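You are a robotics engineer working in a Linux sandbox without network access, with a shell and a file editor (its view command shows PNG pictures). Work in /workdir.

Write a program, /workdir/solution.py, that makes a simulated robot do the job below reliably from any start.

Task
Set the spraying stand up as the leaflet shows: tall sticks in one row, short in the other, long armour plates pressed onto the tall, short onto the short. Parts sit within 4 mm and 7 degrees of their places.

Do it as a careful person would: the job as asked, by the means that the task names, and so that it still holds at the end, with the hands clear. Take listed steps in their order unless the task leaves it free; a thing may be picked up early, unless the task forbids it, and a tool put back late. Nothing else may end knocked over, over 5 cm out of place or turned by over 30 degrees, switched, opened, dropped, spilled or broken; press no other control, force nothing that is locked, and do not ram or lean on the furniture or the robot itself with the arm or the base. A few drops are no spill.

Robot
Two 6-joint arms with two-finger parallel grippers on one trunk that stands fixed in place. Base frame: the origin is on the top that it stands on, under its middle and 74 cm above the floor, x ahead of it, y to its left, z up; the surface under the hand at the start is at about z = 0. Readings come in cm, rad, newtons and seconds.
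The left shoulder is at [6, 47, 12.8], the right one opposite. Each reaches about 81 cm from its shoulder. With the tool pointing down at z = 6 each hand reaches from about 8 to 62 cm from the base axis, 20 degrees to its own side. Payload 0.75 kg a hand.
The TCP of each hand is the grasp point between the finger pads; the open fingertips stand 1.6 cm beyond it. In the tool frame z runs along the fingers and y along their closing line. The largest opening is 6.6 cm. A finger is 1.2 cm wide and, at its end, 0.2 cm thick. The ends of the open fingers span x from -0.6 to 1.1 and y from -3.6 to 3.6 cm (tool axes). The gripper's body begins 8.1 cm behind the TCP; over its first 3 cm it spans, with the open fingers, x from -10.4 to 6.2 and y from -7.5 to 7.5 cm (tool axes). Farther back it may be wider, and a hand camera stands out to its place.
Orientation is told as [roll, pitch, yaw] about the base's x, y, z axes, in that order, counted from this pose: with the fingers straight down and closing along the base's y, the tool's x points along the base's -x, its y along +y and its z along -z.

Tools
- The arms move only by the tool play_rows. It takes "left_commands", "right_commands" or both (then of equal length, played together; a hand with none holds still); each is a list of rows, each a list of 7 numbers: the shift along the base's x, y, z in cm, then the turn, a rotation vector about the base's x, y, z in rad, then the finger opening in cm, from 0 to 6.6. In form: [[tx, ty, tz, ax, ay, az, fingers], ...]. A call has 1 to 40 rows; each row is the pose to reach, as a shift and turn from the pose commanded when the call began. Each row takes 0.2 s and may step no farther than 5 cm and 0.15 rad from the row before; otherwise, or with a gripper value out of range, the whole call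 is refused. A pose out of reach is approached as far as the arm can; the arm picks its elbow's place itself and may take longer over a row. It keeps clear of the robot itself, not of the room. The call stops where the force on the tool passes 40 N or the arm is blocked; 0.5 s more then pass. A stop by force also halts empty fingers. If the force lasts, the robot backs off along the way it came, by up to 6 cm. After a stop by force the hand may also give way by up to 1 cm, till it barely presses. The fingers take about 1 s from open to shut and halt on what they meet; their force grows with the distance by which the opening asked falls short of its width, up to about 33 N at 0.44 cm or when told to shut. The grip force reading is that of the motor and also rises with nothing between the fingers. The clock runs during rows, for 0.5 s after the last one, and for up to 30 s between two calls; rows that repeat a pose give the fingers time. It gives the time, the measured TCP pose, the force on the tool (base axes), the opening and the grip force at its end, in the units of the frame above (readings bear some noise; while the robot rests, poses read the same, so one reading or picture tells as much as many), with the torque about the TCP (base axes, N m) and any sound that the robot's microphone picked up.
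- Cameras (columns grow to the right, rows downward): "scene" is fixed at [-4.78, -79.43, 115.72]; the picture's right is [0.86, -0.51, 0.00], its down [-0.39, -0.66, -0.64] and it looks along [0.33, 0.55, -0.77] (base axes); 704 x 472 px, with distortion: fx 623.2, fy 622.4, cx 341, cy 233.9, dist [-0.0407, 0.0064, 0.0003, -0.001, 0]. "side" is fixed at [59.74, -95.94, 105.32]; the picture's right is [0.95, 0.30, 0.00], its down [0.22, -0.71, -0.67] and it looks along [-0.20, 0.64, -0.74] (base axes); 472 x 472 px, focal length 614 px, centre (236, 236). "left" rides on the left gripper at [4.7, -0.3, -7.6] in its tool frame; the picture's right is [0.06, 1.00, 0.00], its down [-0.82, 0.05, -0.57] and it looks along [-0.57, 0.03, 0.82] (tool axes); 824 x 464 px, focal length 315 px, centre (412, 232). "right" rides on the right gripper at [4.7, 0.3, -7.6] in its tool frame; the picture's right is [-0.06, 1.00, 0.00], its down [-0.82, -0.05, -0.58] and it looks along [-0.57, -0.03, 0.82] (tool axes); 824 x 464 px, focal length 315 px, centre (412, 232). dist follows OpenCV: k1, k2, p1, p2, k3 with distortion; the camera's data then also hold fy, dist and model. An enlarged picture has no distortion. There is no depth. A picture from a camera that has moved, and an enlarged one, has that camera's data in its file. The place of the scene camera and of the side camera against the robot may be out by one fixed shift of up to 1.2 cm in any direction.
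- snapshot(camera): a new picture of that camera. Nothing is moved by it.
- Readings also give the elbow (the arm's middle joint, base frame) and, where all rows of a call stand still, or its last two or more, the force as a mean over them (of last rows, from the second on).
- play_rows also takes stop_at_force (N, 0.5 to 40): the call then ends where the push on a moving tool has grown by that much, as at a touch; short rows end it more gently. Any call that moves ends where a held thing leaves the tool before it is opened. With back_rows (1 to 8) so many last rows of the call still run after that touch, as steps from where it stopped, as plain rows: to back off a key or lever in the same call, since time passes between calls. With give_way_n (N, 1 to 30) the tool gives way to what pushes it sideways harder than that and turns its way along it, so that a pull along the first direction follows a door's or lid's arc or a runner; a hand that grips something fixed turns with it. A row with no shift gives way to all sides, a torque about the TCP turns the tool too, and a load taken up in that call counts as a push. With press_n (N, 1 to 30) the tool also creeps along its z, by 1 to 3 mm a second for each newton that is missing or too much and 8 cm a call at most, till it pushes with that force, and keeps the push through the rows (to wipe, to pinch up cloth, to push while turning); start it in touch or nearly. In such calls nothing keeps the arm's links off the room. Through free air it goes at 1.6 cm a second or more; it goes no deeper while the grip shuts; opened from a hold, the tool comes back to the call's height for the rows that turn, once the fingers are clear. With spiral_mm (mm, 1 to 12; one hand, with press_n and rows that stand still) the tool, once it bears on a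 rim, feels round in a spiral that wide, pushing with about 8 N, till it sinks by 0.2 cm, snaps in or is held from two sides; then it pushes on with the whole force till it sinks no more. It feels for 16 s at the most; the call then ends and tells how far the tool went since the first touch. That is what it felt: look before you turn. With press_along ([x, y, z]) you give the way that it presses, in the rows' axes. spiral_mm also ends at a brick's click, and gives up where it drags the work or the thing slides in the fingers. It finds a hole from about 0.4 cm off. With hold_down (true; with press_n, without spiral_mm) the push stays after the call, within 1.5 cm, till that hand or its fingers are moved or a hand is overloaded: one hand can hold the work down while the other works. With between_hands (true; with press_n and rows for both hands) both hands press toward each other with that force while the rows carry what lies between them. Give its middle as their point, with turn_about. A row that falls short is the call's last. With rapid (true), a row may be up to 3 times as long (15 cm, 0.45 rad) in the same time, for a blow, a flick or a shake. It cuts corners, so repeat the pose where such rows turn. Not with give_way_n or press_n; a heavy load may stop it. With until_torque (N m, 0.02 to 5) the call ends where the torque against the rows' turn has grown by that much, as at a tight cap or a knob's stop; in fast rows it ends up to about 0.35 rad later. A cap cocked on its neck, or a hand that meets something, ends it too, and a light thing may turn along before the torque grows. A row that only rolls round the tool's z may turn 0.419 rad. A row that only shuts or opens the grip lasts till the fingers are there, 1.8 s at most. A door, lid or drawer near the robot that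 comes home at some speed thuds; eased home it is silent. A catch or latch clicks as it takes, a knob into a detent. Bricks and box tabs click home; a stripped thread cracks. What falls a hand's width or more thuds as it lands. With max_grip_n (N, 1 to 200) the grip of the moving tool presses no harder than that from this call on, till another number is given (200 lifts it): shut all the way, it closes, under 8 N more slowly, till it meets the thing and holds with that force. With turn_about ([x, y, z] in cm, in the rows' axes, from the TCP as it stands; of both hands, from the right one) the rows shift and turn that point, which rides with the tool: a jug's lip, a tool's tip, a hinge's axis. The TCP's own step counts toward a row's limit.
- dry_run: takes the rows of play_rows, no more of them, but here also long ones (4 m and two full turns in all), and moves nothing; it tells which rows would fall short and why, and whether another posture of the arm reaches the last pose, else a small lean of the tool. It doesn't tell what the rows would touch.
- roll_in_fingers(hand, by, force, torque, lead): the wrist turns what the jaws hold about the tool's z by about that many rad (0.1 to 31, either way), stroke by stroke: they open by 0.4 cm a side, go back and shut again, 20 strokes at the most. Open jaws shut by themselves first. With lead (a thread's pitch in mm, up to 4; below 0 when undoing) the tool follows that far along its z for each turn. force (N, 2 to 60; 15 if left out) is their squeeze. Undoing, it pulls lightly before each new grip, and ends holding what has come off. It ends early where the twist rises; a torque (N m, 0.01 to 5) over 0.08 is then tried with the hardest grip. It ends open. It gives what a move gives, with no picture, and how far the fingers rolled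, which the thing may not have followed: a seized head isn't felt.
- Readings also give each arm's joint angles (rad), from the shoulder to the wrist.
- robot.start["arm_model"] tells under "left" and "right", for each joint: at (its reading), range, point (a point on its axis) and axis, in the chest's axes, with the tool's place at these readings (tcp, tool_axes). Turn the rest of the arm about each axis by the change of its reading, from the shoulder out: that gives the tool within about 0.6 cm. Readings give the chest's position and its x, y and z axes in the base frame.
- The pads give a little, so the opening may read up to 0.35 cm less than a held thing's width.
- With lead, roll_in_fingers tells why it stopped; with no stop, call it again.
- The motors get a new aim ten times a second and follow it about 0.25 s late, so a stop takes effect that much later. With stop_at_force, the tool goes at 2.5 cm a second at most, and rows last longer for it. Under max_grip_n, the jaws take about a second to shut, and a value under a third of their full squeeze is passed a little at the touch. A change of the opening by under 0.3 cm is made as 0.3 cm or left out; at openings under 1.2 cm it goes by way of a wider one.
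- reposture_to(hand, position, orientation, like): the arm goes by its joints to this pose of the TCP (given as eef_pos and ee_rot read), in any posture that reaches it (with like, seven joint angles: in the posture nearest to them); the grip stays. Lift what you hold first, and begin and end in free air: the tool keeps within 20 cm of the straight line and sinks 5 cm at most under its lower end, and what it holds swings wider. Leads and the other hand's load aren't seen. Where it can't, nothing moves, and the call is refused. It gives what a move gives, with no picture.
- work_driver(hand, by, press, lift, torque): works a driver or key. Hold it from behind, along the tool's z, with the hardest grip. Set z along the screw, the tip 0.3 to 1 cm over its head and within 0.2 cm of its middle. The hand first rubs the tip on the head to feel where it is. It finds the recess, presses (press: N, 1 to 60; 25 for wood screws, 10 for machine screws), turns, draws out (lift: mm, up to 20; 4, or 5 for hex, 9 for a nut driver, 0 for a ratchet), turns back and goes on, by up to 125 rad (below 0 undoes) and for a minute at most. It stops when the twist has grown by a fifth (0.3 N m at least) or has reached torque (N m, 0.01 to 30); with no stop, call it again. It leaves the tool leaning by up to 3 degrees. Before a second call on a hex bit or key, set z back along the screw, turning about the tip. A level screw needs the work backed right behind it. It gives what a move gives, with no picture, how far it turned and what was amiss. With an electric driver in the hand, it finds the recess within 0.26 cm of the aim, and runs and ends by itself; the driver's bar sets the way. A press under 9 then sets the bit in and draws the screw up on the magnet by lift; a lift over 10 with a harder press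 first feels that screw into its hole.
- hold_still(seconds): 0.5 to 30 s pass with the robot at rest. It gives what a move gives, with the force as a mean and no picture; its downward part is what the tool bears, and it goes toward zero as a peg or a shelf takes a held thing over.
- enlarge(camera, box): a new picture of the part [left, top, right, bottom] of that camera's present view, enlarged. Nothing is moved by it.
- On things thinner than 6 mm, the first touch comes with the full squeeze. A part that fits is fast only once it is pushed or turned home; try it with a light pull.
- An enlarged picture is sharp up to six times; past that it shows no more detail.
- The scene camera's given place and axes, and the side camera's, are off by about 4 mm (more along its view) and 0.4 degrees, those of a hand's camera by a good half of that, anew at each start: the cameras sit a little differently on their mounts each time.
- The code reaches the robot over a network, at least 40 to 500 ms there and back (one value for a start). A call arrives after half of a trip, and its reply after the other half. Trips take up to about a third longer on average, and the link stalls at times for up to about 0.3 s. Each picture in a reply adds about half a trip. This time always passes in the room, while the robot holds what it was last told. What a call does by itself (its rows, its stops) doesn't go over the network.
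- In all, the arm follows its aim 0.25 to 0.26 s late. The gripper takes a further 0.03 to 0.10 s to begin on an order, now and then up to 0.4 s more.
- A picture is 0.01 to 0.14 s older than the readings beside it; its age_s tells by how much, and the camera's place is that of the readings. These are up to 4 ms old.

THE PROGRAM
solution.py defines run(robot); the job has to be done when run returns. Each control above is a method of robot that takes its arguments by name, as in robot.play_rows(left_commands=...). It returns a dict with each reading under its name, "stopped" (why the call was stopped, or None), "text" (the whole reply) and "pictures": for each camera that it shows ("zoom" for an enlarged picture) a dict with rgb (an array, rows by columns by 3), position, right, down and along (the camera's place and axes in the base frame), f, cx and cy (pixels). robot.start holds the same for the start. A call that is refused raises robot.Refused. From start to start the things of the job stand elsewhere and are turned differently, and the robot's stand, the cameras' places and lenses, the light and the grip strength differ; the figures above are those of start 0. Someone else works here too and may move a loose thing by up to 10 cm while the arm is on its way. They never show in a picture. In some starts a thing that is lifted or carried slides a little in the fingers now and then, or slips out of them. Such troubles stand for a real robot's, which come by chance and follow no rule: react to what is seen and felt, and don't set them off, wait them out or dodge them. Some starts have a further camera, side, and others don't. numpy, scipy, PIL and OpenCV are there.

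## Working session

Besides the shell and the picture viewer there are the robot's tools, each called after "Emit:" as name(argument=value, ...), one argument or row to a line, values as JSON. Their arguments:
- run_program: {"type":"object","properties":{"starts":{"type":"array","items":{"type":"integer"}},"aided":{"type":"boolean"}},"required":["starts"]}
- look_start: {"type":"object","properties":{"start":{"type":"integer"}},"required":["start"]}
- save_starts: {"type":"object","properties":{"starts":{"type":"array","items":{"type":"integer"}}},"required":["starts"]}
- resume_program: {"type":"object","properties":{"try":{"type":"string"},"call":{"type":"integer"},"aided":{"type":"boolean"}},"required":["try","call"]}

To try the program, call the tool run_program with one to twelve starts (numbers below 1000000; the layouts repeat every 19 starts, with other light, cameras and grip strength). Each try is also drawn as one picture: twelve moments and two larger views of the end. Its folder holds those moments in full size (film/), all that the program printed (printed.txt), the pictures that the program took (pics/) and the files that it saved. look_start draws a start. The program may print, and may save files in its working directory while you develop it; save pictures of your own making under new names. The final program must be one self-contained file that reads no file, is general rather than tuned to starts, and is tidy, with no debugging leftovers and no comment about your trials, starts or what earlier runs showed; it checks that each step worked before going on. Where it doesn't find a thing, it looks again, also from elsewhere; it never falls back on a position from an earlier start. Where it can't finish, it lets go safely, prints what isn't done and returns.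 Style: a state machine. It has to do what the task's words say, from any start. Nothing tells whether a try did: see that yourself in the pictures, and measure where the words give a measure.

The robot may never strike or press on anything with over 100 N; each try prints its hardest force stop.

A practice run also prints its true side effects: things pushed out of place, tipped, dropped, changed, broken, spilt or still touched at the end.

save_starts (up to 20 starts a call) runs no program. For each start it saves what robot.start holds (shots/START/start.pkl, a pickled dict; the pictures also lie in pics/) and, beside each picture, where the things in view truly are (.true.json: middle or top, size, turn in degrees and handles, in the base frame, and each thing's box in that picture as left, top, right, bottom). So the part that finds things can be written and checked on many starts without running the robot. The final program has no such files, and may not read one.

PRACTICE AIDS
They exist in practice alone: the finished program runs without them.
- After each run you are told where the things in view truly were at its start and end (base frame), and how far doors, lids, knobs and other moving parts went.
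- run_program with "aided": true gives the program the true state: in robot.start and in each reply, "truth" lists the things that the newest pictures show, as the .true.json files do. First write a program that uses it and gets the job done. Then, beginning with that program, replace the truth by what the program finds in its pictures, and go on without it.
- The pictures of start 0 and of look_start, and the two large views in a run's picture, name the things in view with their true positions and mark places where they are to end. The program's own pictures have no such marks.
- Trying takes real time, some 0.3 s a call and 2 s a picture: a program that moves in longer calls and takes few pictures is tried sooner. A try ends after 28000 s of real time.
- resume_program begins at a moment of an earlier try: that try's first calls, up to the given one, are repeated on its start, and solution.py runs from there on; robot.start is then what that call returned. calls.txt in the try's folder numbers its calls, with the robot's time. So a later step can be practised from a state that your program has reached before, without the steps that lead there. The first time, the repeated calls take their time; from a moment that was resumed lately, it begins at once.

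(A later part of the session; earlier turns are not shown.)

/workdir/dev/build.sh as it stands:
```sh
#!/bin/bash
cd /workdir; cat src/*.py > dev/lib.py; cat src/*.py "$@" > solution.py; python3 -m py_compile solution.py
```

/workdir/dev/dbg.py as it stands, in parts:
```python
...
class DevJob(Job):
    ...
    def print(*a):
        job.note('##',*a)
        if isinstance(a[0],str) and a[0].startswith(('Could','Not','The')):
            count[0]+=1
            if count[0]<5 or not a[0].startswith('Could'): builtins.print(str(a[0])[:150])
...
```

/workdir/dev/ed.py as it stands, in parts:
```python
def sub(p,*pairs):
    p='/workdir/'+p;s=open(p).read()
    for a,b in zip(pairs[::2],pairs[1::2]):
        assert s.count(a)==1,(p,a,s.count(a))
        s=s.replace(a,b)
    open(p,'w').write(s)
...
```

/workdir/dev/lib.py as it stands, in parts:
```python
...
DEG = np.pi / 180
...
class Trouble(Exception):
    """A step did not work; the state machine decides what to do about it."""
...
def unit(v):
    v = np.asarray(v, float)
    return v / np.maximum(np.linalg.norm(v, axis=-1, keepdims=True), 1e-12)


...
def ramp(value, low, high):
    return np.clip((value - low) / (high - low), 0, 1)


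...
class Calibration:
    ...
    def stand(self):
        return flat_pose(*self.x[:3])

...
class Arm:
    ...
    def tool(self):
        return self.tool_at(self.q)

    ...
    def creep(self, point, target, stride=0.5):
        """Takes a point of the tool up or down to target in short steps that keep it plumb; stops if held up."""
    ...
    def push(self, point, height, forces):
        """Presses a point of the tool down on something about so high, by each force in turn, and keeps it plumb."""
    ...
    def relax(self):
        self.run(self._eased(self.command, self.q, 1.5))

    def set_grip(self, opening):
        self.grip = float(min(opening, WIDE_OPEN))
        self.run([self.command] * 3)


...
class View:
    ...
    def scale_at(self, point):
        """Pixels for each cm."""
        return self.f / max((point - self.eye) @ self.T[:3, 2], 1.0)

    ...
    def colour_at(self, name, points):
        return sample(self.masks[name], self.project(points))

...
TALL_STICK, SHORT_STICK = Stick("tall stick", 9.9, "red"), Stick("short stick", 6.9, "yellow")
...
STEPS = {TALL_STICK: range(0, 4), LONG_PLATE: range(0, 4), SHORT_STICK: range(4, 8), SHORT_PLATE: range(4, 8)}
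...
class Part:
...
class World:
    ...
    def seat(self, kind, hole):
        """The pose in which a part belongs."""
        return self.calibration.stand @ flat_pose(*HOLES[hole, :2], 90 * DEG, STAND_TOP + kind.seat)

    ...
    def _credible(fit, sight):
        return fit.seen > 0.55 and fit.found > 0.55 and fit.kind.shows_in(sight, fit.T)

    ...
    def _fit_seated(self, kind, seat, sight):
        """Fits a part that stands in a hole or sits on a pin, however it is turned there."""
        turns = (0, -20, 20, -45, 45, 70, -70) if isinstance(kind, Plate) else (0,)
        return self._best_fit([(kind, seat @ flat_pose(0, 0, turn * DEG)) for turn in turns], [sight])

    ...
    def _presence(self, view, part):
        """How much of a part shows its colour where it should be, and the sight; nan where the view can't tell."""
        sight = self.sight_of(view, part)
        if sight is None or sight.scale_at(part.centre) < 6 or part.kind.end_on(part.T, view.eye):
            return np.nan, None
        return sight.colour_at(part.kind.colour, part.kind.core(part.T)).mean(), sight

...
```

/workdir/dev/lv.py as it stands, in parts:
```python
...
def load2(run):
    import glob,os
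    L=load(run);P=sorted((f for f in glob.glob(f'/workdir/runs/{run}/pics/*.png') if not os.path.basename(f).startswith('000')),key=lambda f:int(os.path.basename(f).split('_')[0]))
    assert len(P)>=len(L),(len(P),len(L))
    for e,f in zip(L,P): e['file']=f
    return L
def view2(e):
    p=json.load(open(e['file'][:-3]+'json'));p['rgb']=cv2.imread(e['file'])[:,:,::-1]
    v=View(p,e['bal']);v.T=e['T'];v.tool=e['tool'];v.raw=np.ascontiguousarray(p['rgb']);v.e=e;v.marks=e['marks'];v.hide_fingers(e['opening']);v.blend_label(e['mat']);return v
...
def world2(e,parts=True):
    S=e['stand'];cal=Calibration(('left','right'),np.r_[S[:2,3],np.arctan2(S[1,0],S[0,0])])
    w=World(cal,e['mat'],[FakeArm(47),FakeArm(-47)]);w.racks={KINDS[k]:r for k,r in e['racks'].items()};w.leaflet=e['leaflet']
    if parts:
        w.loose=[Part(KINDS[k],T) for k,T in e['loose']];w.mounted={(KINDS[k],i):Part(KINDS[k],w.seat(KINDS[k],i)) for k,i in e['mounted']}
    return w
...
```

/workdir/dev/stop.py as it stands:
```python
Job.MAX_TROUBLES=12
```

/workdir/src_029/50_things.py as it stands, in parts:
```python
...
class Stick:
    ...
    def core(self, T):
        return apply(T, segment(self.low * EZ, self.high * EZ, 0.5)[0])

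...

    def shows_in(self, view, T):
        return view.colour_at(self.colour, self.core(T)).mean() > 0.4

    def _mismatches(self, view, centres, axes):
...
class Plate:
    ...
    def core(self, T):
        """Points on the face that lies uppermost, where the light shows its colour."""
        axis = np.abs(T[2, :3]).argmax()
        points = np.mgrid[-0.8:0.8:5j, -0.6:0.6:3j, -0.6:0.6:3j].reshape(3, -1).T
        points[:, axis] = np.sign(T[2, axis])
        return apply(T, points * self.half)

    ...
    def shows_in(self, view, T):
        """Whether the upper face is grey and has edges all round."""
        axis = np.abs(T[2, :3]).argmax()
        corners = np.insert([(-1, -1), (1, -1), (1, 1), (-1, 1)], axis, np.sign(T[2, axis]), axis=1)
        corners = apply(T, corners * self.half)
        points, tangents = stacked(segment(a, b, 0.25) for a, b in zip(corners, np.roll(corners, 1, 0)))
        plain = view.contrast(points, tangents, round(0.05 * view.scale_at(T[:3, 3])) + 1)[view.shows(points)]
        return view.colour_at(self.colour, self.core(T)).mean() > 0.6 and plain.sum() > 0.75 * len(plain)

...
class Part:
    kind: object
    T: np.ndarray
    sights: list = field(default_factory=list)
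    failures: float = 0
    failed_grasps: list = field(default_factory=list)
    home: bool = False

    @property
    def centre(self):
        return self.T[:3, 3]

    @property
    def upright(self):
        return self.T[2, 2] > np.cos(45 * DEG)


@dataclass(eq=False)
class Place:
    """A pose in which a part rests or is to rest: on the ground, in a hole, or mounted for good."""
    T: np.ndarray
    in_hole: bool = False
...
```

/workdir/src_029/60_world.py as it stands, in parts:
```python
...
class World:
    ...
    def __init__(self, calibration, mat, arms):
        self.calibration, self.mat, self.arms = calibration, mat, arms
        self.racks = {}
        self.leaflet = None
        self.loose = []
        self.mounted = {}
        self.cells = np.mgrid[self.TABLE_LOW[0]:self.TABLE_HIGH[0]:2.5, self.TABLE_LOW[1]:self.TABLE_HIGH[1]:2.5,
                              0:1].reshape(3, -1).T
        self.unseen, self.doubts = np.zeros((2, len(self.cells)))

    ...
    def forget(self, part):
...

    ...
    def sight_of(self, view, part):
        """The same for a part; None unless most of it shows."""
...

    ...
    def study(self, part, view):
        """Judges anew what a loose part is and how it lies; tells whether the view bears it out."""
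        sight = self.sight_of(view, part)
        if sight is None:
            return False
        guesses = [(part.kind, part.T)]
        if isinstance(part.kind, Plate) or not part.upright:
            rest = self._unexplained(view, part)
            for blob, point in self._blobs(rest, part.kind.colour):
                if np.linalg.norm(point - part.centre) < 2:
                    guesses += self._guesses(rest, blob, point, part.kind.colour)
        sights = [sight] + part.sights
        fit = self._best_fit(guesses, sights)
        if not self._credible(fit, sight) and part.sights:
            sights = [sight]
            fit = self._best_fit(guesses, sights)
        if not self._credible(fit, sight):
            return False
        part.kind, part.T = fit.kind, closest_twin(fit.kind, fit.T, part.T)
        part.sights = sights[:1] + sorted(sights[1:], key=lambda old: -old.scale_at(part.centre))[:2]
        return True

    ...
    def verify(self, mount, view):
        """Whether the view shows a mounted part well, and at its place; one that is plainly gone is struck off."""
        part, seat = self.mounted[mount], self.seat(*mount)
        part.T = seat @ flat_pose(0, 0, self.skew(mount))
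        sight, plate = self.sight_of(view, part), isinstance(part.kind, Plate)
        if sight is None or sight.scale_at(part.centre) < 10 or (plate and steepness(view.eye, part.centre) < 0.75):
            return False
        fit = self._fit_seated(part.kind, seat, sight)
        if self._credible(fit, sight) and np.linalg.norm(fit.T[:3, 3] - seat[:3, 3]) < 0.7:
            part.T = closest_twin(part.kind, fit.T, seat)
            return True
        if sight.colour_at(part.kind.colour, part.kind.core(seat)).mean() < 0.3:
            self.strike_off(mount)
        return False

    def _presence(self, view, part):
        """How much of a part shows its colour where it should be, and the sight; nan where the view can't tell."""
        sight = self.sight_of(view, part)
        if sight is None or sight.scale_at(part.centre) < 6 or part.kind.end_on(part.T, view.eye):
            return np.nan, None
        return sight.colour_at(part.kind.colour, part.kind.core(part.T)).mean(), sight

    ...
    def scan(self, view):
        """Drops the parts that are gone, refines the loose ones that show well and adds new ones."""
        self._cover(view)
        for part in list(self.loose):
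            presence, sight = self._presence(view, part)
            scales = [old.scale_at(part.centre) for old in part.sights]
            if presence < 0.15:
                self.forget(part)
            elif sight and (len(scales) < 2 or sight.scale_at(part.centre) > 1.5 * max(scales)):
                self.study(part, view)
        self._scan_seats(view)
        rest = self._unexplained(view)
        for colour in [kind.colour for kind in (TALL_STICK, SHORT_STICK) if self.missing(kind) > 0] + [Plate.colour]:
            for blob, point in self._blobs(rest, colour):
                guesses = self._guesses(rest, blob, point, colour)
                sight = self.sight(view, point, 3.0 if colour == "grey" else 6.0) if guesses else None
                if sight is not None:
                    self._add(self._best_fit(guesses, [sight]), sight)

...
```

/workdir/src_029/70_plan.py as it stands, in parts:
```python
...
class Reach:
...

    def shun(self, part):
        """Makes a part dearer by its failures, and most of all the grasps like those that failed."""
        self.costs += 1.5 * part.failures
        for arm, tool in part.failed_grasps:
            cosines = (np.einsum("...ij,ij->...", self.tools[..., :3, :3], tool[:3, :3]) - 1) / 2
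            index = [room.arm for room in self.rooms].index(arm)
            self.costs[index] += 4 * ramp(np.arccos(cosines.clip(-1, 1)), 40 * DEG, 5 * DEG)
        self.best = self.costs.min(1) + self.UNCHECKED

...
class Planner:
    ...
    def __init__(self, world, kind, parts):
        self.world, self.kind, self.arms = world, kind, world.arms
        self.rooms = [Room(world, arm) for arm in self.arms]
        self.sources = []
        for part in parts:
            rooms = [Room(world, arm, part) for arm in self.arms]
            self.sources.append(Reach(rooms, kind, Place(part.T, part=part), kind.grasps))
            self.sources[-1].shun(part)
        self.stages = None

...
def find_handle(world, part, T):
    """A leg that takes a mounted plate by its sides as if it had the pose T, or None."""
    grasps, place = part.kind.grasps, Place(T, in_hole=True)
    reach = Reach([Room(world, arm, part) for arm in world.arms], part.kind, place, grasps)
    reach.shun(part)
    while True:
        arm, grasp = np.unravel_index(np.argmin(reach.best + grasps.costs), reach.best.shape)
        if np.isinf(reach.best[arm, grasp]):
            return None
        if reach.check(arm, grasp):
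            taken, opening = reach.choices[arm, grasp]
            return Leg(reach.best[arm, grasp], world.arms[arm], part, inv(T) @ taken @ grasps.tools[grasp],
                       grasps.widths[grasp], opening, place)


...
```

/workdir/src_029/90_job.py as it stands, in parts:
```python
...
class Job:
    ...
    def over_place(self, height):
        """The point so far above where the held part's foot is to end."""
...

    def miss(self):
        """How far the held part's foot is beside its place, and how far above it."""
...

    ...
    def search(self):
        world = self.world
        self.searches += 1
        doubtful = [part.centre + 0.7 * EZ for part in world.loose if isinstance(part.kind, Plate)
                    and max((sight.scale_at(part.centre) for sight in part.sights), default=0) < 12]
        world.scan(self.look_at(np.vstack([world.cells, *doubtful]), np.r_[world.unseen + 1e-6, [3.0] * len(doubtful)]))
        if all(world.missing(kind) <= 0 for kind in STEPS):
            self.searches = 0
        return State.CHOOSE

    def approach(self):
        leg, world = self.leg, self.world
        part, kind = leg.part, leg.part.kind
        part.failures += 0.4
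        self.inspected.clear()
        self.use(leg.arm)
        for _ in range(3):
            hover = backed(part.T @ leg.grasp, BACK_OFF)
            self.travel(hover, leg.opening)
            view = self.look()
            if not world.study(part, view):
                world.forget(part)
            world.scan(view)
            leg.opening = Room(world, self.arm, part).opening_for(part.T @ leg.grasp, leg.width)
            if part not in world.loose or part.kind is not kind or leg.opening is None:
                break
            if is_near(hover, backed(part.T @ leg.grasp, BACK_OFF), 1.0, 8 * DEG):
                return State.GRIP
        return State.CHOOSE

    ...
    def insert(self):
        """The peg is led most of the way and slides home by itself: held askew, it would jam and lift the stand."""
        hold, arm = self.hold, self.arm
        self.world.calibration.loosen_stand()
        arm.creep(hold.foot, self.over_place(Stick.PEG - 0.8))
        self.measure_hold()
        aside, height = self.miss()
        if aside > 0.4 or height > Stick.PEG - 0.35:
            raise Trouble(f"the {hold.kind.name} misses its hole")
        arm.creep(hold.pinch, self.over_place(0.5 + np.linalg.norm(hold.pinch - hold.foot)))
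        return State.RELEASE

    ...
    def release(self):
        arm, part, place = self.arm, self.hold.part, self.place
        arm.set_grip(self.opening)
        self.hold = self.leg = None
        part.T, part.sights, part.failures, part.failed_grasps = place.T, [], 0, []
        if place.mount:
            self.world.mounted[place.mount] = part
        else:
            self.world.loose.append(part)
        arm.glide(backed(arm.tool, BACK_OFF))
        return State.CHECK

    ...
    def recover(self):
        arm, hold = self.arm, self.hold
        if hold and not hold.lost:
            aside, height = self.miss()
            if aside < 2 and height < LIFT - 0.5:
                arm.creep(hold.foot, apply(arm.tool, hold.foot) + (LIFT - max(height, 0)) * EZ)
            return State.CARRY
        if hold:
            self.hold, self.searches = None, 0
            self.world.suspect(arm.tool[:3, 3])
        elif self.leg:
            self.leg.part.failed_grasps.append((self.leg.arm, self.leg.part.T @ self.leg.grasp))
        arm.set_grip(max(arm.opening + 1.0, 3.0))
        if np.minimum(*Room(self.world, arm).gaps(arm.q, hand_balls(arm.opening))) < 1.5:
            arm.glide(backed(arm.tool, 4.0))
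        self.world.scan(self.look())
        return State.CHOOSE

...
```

```bash
cd /workdir/dev; cat ed.py; cat > p40.py <<'EOF'
from ed import *
J='/workdir/src/90_job.py';W='/workdir/src/60_world.py';T='/workdir/src/50_things.py';P='/workdir/src/70_plan.py'
sub(J,'''"""The peg is led most of the way and slides home by itself: held askew, it would jam and lift the stand."""''',
 '''"""The stick is led all the way in and pushed home; it is never let fall into its hole."""''')
sub(J,'''        arm.creep(hold.pinch, self.over_place(0.5 + np.linalg.norm(hold.pinch - hold.foot)))
''','''        home = self.over_place(np.linalg.norm(hold.pinch - hold.foot))
        arm.creep(hold.pinch, home)
        for _ in arm.push(hold.pinch, home[2], (5, 9, 11)):
            if self.miss()[1] < -0.5:
                break
        arm.relax()
''')
sub(J,'''        arm, part, place = self.arm, self.hold.part, self.place
        arm.set_grip(self.opening)
        self.hold = self.leg = None
        part.T, part.sights, part.failures, part.failed_grasps = place.T, [], 0, []
        if place.mount:
            self.world.mounted[place.mount] = part
        else:
            self.world.loose.append(part)
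''','''        arm, part, place = self.arm, self.hold.part, self.place
        self.hold = self.leg = None
        part.T, part.sights, part.failures = place.T, [], 0
        if place.mount:
            self.world.mounted[place.mount] = part
        else:
            self.world.loose.append(part)
        arm.set_grip(self.opening)
''')
sub(J,'''            self.leg.part.failed_grasps.append((self.leg.arm, self.leg.part.T @ self.leg.grasp))''',
 '''            self.world.failed_grasps.append((self.leg.arm, self.leg.part.T @ self.leg.grasp))''')
sub(J,'''                world.forget(part)
            world.scan(view)
''','''                world.forget(part)
                raise Trouble(f"the {kind.name} does not show where it was")
            world.scan(view)
''')
sub(J,'''                    and max((sight.scale_at(part.centre) for sight in part.sights), default=0) < 12]''','''                    and part.best_scale < 12]''')
sub(T,'''    failed_grasps: list = field(default_factory=list)
''','')
sub(T,'''        return self.T[2, 2] > np.cos(45 * DEG)
''','''        return self.T[2, 2] > np.cos(45 * DEG)

    @property
    def best_scale(self):
        """Pixels for each cm in the closest sight of it."""
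        return max((sight.scale_at(self.centre) for sight in self.sights), default=0.0)
''')
sub(T,'''    def shows_in(self, view, T):
        return view.colour_at(self.colour, self.core(T)).mean() > 0.4
''','''    def presence(self, view, T):
        """How much of the body's length shows its colour, in the middle or beside a gleam."""
        across = np.outer((-0.42, 0, 0.42), unit(np.cross(T[:3, 2], T[:3, 3] - view.eye)))
        return view.colour_at(self.colour, self.core(T) + across[:, None]).max(0).mean()

    def shows_in(self, view, T):
        return self.presence(view, T) > 0.45
''')
sub(T,'''    def shows_in(self, view, T):
        """Whether the upper face is grey''','''    def presence(self, view, T):
        return view.colour_at(self.colour, self.core(T)).mean()

    def shows_in(self, view, T):
        """Whether the upper face is grey''')
sub(T,'''view.colour_at(self.colour, self.core(T)).mean() > 0.6 and''','''self.presence(view, T) > 0.6 and''')
sub(W,'''        self.mounted = {}
''','''        self.mounted = {}
        self.failed_grasps = []
''')
sub(W,'''        """Judges anew what a loose part is and how it lies; tells whether the view bears it out."""
        sight = self.sight_of(view, part)
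        if sight is None:
            return False
''','''        """Judges anew what a loose part is and how it lies; tells whether it is there and known well enough."""
        sight = self.sight_of(view, part)
        if sight is None:
            return isinstance(part.kind, Stick) and part.best_scale > 10
''')
sub(W,'''sight.colour_at(part.kind.colour, part.kind.core(seat)).mean() < 0.3''','''part.kind.presence(sight, seat) < 0.3''')
sub(W,'''sight.colour_at(part.kind.colour, part.kind.core(part.T)).mean(), sight''','''part.kind.presence(sight, part.T), sight''')
sub(W,'''            scales = [old.scale_at(part.centre) for old in part.sights]
''','')
sub(W,'''(len(scales) < 2 or sight.scale_at(part.centre) > 1.5 * max(scales))''','''(len(part.sights) < 2 or sight.scale_at(part.centre) > 1.5 * part.best_scale)''')
sub(P,'''    def shun(self, part):''','''    def shun(self, part, failed_grasps):''')
sub(P,'''in part.failed_grasps:''','''in failed_grasps:''')
sub(P,'''            self.costs[index] += 4 * ramp(''','''            near = ramp(np.linalg.norm(self.tools[..., :3, 3] - tool[:3, 3], axis=-1), 4.0, 2.0)
            self.costs[index] += 4 * near * ramp(''')
sub(P,'''self.sources[-1].shun(part)''','''self.sources[-1].shun(part, world.failed_grasps)''')
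sub(P,'''    reach.shun(part)''','''    reach.shun(part, world.failed_grasps)''')
EOF
python3 p40.py; grep -n "failed_grasps" ../src/*.py *.py | grep -v "^p[0-9]"; ./build.sh dev/dbg.py dev/stop.py; cat lv.py | head -60; cat k10.py
```

```text
def sub(p,*pairs):
    p='/workdir/'+p;s=open(p).read()
    for a,b in zip(pairs[::2],pairs[1::2]):
        assert s.count(a)==1,(p,a,s.count(a))
        s=s.replace(a,b)
    open(p,'w').write(s)
def between(p,a,b,new):
    p='/workdir/'+p;s=open(p).read();i=s.index(a);j=s.index(b,i+1);open(p,'w').write(s[:i]+new+s[j:])
../src/50_things.py:288:    failed_grasps: list = field(default_factory=list)
../src/70_plan.py:147:        for arm, tool in part.failed_grasps:
../src/90_job.py:393:        part.T, part.sights, part.failures, part.failed_grasps = place.T, [], 0, []
../src/90_job.py:465:            self.leg.part.failed_grasps.append((self.leg.arm, self.leg.part.T @ self.leg.grasp))
lib.py:1152:    failed_grasps: list = field(default_factory=list)
lib.py:1768:        for arm, tool in part.failed_grasps:
lib.py:2417:        part.T, part.sights, part.failures, part.failed_grasps = place.T, [], 0, []
lib.py:2489:            self.leg.part.failed_grasps.append((self.leg.arm, self.leg.part.T @ self.leg.grasp))
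import pickle,numpy as np,sys,cv2,json,time
sys.path.insert(0,'/workdir/dev')
from lib import *
np.set_printoptions(precision=2,suppress=True,linewidth=200)
def mkview(e):
    v=View(e['p'],e['bal']);v.T=e['T'];v.tool=e['tool'];v.raw=e['p']['rgb'];v.tag=e.get('tag','');v.e=e
    if e['p']['f']<400: v.hide_fingers(e['opening'])
    return v
def load(run): return pickle.load(open(f'/workdir/runs/{run}/log.pkl','rb'))
def sheet(ims,n=2,scale=1,name='z'):
    ims=list(ims)
    while len(ims)%n: ims.append(ims[0]*0)
    im=np.vstack([np.hstack(ims[i:i+n]) for i in range(0,len(ims),n)])
    if scale!=1: im=cv2.resize(im,None,fx=scale,fy=scale,interpolation=cv2.INTER_AREA)
    cv2.imwrite(f'/workdir/v/{name}.png',im[:,:,::-1])
def drawbox(im,v,T,half,col=(0,255,0),k=1,o=(0,0)):
    import itertools
    C=np.array(list(itertools.product((-1,1),repeat=3)))
    for i in range(8):
        for j in range(i):
            if np.abs(C[i]-C[j]).sum()==2:
                p=(v.project(apply(T,np.linspace(C[i],C[j],12)*half))-o+0.5)*k-0.5;p=p[np.isfinite(p).all(1)&(np.abs(p)<5000).all(1)]
                if len(p)>1: cv2.polylines(im,[(p*16).astype(np.int32)],False,col,1,cv2.LINE_AA,4)
def truth(s):
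    import re
    out=[];on=False
    for l in open('/workdir/v/a1.txt'):
        if l.startswith('start'): on=int(l.split()[1])==s%19;continue
        if on:
            m=re.match(r'\s*(\w+) .*?(\w+) (\[.*?\]) (\[.*?\]) (\S+) (\S+)',l);out.append((m[1]+' '+m[2],np.array(eval(m[3])),float(m[5]),float(m[6]),eval(m[4])))
    return out
def mkworld(L):
    S=L[-1]['stand'];cal=Calibration(('left','right'),np.r_[S[:2,3],np.arctan2(S[1,0],S[0,0])])
    return World(cal,L[0]['mat'],[(6,47,0),(6,-47,0)])
KINDS={k.name:k for k in STEPS}
def load2(run):
    import glob,os
    L=load(run);P=sorted((f for f in glob.glob(f'/workdir/runs/{run}/pics/*.png') if not os.path.basename(f).startswith('000')),key=lambda f:int(os.path.basename(f).split('_')[0]))
    assert len(P)>=len(L),(len(P),len(L))
    for e,f in zip(L,P): e['file']=f
    return L
def view2(e):
    p=json.load(open(e['file'][:-3]+'json'));p['rgb']=cv2.imread(e['file'])[:,:,::-1]
    v=View(p,e['bal']);v.T=e['T'];v.tool=e['tool'];v.raw=np.ascontiguousarray(p['rgb']);v.e=e;v.marks=e['marks'];v.hide_fingers(e['opening']);v.blend_label(e['mat']);return v
class FakeArm:
    def __init__(s,y): s.kin=type('K',(),dict(shoulder=np.array([6,y,12.8])))
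def world2(e,parts=True):
    S=e['stand'];cal=Calibration(('left','right'),np.r_[S[:2,3],np.arctan2(S[1,0],S[0,0])])
    w=World(cal,e['mat'],[FakeArm(47),FakeArm(-47)]);w.racks={KINDS[k]:r for k,r in e['racks'].items()};w.leaflet=e['leaflet']
    if parts:
        w.loose=[Part(KINDS[k],T) for k,T in e['loose']];w.mounted={(KINDS[k],i):Part(KINDS[k],w.seat(KINDS[k],i)) for k,i in e['mounted']}
    return w
def to_true(e,start):
    T=truth(start);m=np.mean([t[1][:2] for t in T if 'stick' in t[0]],0)-[8.65,0]
    return flat_pose(*m,0)@inv(e['mat'])
def tname(t): n=t['name'].split();return n[0]+' '+n[-1]
def crop_draw(v,centre,half,k,draw):
    c=v.project(centre);o=np.maximum((c-half).astype(int),0);im=np.zeros((2*half,2*half,3),np.uint8);a=v.raw[o[1]:o[1]+2*half,o[0]:o[0]+2*half];im[:a.shape[0],:a.shape[1]]=a
    im=cv2.resize(im,None,fx=k,fy=k,interpolation=cv2.INTER_CUBIC)
    def dots(P,col):
from lv import *
import multiprocessing as mp
R=pickle.load(open('/workdir/v/k8.pkl','rb'));cases=[]
for run,i,k,T,d,dt,sc in sorted(R,key=lambda r:-min(r[6],19)):
    if dt<30 and (d<.45 or d>5) and not any(c[0]==run and np.linalg.norm(c[3][:3,3]-T[:3,3])<2 for c in cases): cases.append((run,i,k,T))
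cases.sort(key=lambda c:c[:2])
def setup(c):
    run,i,k,T=c;st=int(run.split('start')[1]);e=load(run)[i];w,a=world3(e,st);k=KINDS[k]
    w.loose=[p for p in w.loose if np.linalg.norm(p.centre-T[:3,3])>2.5 or p.kind is not k];p=Part(k,T);w.loose.append(p)
    for m in [m for m in w.mounted if m[0] is k and not any(np.linalg.norm(apply(to_true(e,st),w.seat(*m)[:3,3])-t['centre'])<.6 for t in e['truth'])][:1] if not w.open_places(k) else []: w.mounted.pop(m)
    return w,p
def one(c):
    w,p=setup(c);t0=time.time();pl=Planner(w,p.kind,[p]);l=pl.route(w.holes_for(p.kind)[-1:]);S=inv(w.calibration.stand)@p.T
    return f'{c[0][-2:]} {c[1]} {p.kind.name[0]} {S[:3,3]} ax{S[:3,2]} '+(f'cost {l.cost:.1f} {l.arm.name[0]} {yl(p.T@l.grasp)} at{apply(l.grasp,(.15,0,1.2))[2]:.1f} op{l.opening:.1f} direct {bool(l.place.mount)}' if l else 'NONE')+f' {time.time()-t0:.0f}s'
if __name__=='__main__':
    with mp.Pool(2) as P: print('\n'.join(P.map(one,cases,1)))Traceback (most recent call last):
  File "/workdir/dev/p40.py", line 3, in <module>
    sub(J,'''"""The peg is led most of the way and slides home by itself: held askew, it would jam and lift the stand."""''',
    ~~~^^^^^^^^^^^^^^^^^^^^^^^^^^^^^^^^^^^^^^^^^^^^^^^^^^^^^^^^^^^^^^^^^^^^^^^^^^^^^^^^^^^^^^^^^^^^^^^^^^^^^^^^^^^^^^^^^^^^^^
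     '''"""The stick is led all the way in and pushed home; it is never let fall into its hole."""''')
     ^^^^^^^^^^^^^^^^^^^^^^^^^^^^^^^^^^^^^^^^^^^^^^^^^^^^^^^^^^^^^^^^^^^^^^^^^^^^^^^^^^^^^^^^^^^^^^^^^
  File "/workdir/dev/ed.py", line 2, in sub
    p='/workdir/'+p;s=open(p).read()
                      ~~~~^^^
FileNotFoundError: [Errno 2] No such file or directory: '/workdir//workdir/src/90_job.py'
```

```bash
cd /workdir/dev; sed -i "s#'/workdir/src#'src#g" p40.py; python3 p40.py; grep -n "failed_grasps" ../src/*.py; ./build.sh dev/dbg.py dev/stop.py; sed -n 60,100p lv.py; cat n7.py; cp -r ../src ../src_030
```

```text
../src/60_world.py:15:        self.failed_grasps = []
../src/70_plan.py:144:    def shun(self, part, failed_grasps):
../src/70_plan.py:147:        for arm, tool in failed_grasps:
../src/70_plan.py:194:            self.sources[-1].shun(part, world.failed_grasps)
../src/70_plan.py:254:    reach.shun(part, world.failed_grasps)
../src/90_job.py:471:            self.world.failed_grasps.append((self.leg.arm, self.leg.part.T @ self.leg.grasp))
    def dots(P,col):
        for p in v.project(P):
            if np.isfinite(p).all(): cv2.circle(im,tuple(((p-o+.5)*k-.5).round().astype(int)),1,col,-1)
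    draw(dots);return im
def outline_pts(kind,T,v): return apply(T,kind.outline(apply(inv(T),v.eye))[0])

def plot(x,y,c=None,xr=None,yr=None,title='',w=300,h=300):
    x,y=np.asarray(x,float),np.asarray(y,float);xr=xr or (np.nanmin(x),np.nanmax(x)+1e-9);yr=yr or (np.nanmin(y),np.nanmax(y)+1e-9)
    im=np.full((h,w,3),255,np.uint8);X=lambda v:int((v-xr[0])/(xr[1]-xr[0])*(w-1));Y=lambda v:int((yr[1]-v)/(yr[1]-yr[0])*(h-1))
    for v in np.linspace(*yr,9): cv2.line(im,(0,Y(v)),(w,Y(v)),(220,220,220))
    cv2.line(im,(X(0),0),(X(0),h),(150,150,150));cv2.line(im,(0,Y(0)),(w,Y(0)),(150,150,150));cv2.rectangle(im,(0,0),(w-1,h-1),(0,0,0))
    c=np.zeros(len(x)) if c is None else np.asarray(c,float);c=(c-c.min())/(np.ptp(c)+1e-9)
    for a,b,k in zip(x,y,c):
        if np.isfinite(a+b): cv2.circle(im,(X(a),Y(np.clip(b,*yr))),2,(int(255*k),60,int(255-255*k)),-1)
    cv2.putText(im,f'{title} y{yr[0]:.3g}..{yr[1]:.3g}',(4,14),0,0.45,(0,0,0),1,cv2.LINE_AA);return im
class FakeRobot:
    def __init__(s,n): s.start=pickle.load(open(f'/workdir/shots/{n%19}/start.pkl','rb'))
def world3(e,st):
    """world with real arms at a log entry"""
    w=world2(e);w.calibration.x=e['x'].copy();r=FakeRobot(st);w.arms=[Arm(r,h,w.calibration) for h in('left','right')]
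    for a in w.arms: a.q=a.kin.inverse(pose(a.kin.shoulder+(27,0,11),tool_rotation(0,10*DEG)))
    a=w.arms[e['arm']=='right'];a.q=e['q'];a.opening=e['opening'];return w,a
def yl(T):
    z=T[:3,2];y=T[:3,1];h=np.arctan2(-y[0],y[1]);d=np.array([np.cos(h),np.sin(h),0]);return f'{h/DEG:.0f}/{np.arctan2(z@d,-z[2])/DEG:.0f}'
from lv import *
ims=[]
for a in sys.argv[1:]:
    s,i=a.split(':');run=s if '_' in s else '029_start'+s;L=load2(run);e=L[int(i)];v=view2(e);im=v.raw.copy()
    im=(255*(im/255)**0.7).astype(np.uint8)
    def dots(P,c):
        for p in v.project(P):
            if np.isfinite(p).all(): cv2.circle(im,tuple(p.round().astype(int)),1,c,-1)
    if e['hold']: k=KINDS[e['hold'][0]];dots(outline_pts(k,e['tool']@e['hold'][1],v),(255,0,255))
    elif e['target']: k=KINDS[e['target'][0]];dots(outline_pts(k,e['target'][1],v),(0,255,0))
    cv2.putText(im,f"{a} {e['state']}",(255,20),0,0.6,(255,255,255),2)
    ims.append(im[:300,250:574])
sheet(ims,4)
```

```bash
cd /workdir/dev; cat > q1.py <<'EOF'
from lv import *
import multiprocessing as mp
def one(run):
    L=load2(run);out=[]
    for i in range(14,len(L),2):
        e=L[i]
        if e['hold'] or e['state'] not in('CHECK','APPROACH','SEARCH'): continue
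        v=view2(e);w=world2(e)
        for k in (TALL_STICK,SHORT_STICK):
            for h in STEPS[k]:
                if any(isinstance(m[0],Plate) and m[1]==h for m in w.mounted): continue
                there=(k,h) in w.mounted;p=w.mounted.get((k,h)) or Part(k,w.seat(k,h))
                pr,s=w._presence(v,p)
                if s is not None:
                    old=s.colour_at(k.colour,k.core(p.T)).mean()
                    cred=(not there) and pr>.6 and w._credible(w._fit_seated(k,p.T,s),s)
                    out.append((run,i,k.name,h,there,pr,old,cred))
    return out
if __name__=='__main__':
    with mp.Pool(2) as P: R=sum(P.map(one,[f'028_start{s}' for s in range(52,64)]),[])
    for there in (True,False):
        a=np.array([r[5:7] for r in R if r[4]==there]);print(there,len(a),np.percentile(a,[0,1,5,50,95,99,100],axis=0).T)
    print([r for r in R if r[7] or (r[4] and r[5]<.5)][:20])
EOF
python3 q1.py
```

```text
True 100 [[0.   0.74 0.82 0.88 1.   1.   1.  ]
 [0.   0.62 0.75 0.88 1.   1.   1.  ]]
False 179 [[0.   0.   0.   0.   0.1  0.38 0.5 ]
 [0.   0.   0.   0.   0.   0.18 0.35]]
[('028_start52', 118, 'short stick', 5, True, np.float32(0.0), np.float32(0.0), False)]
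```

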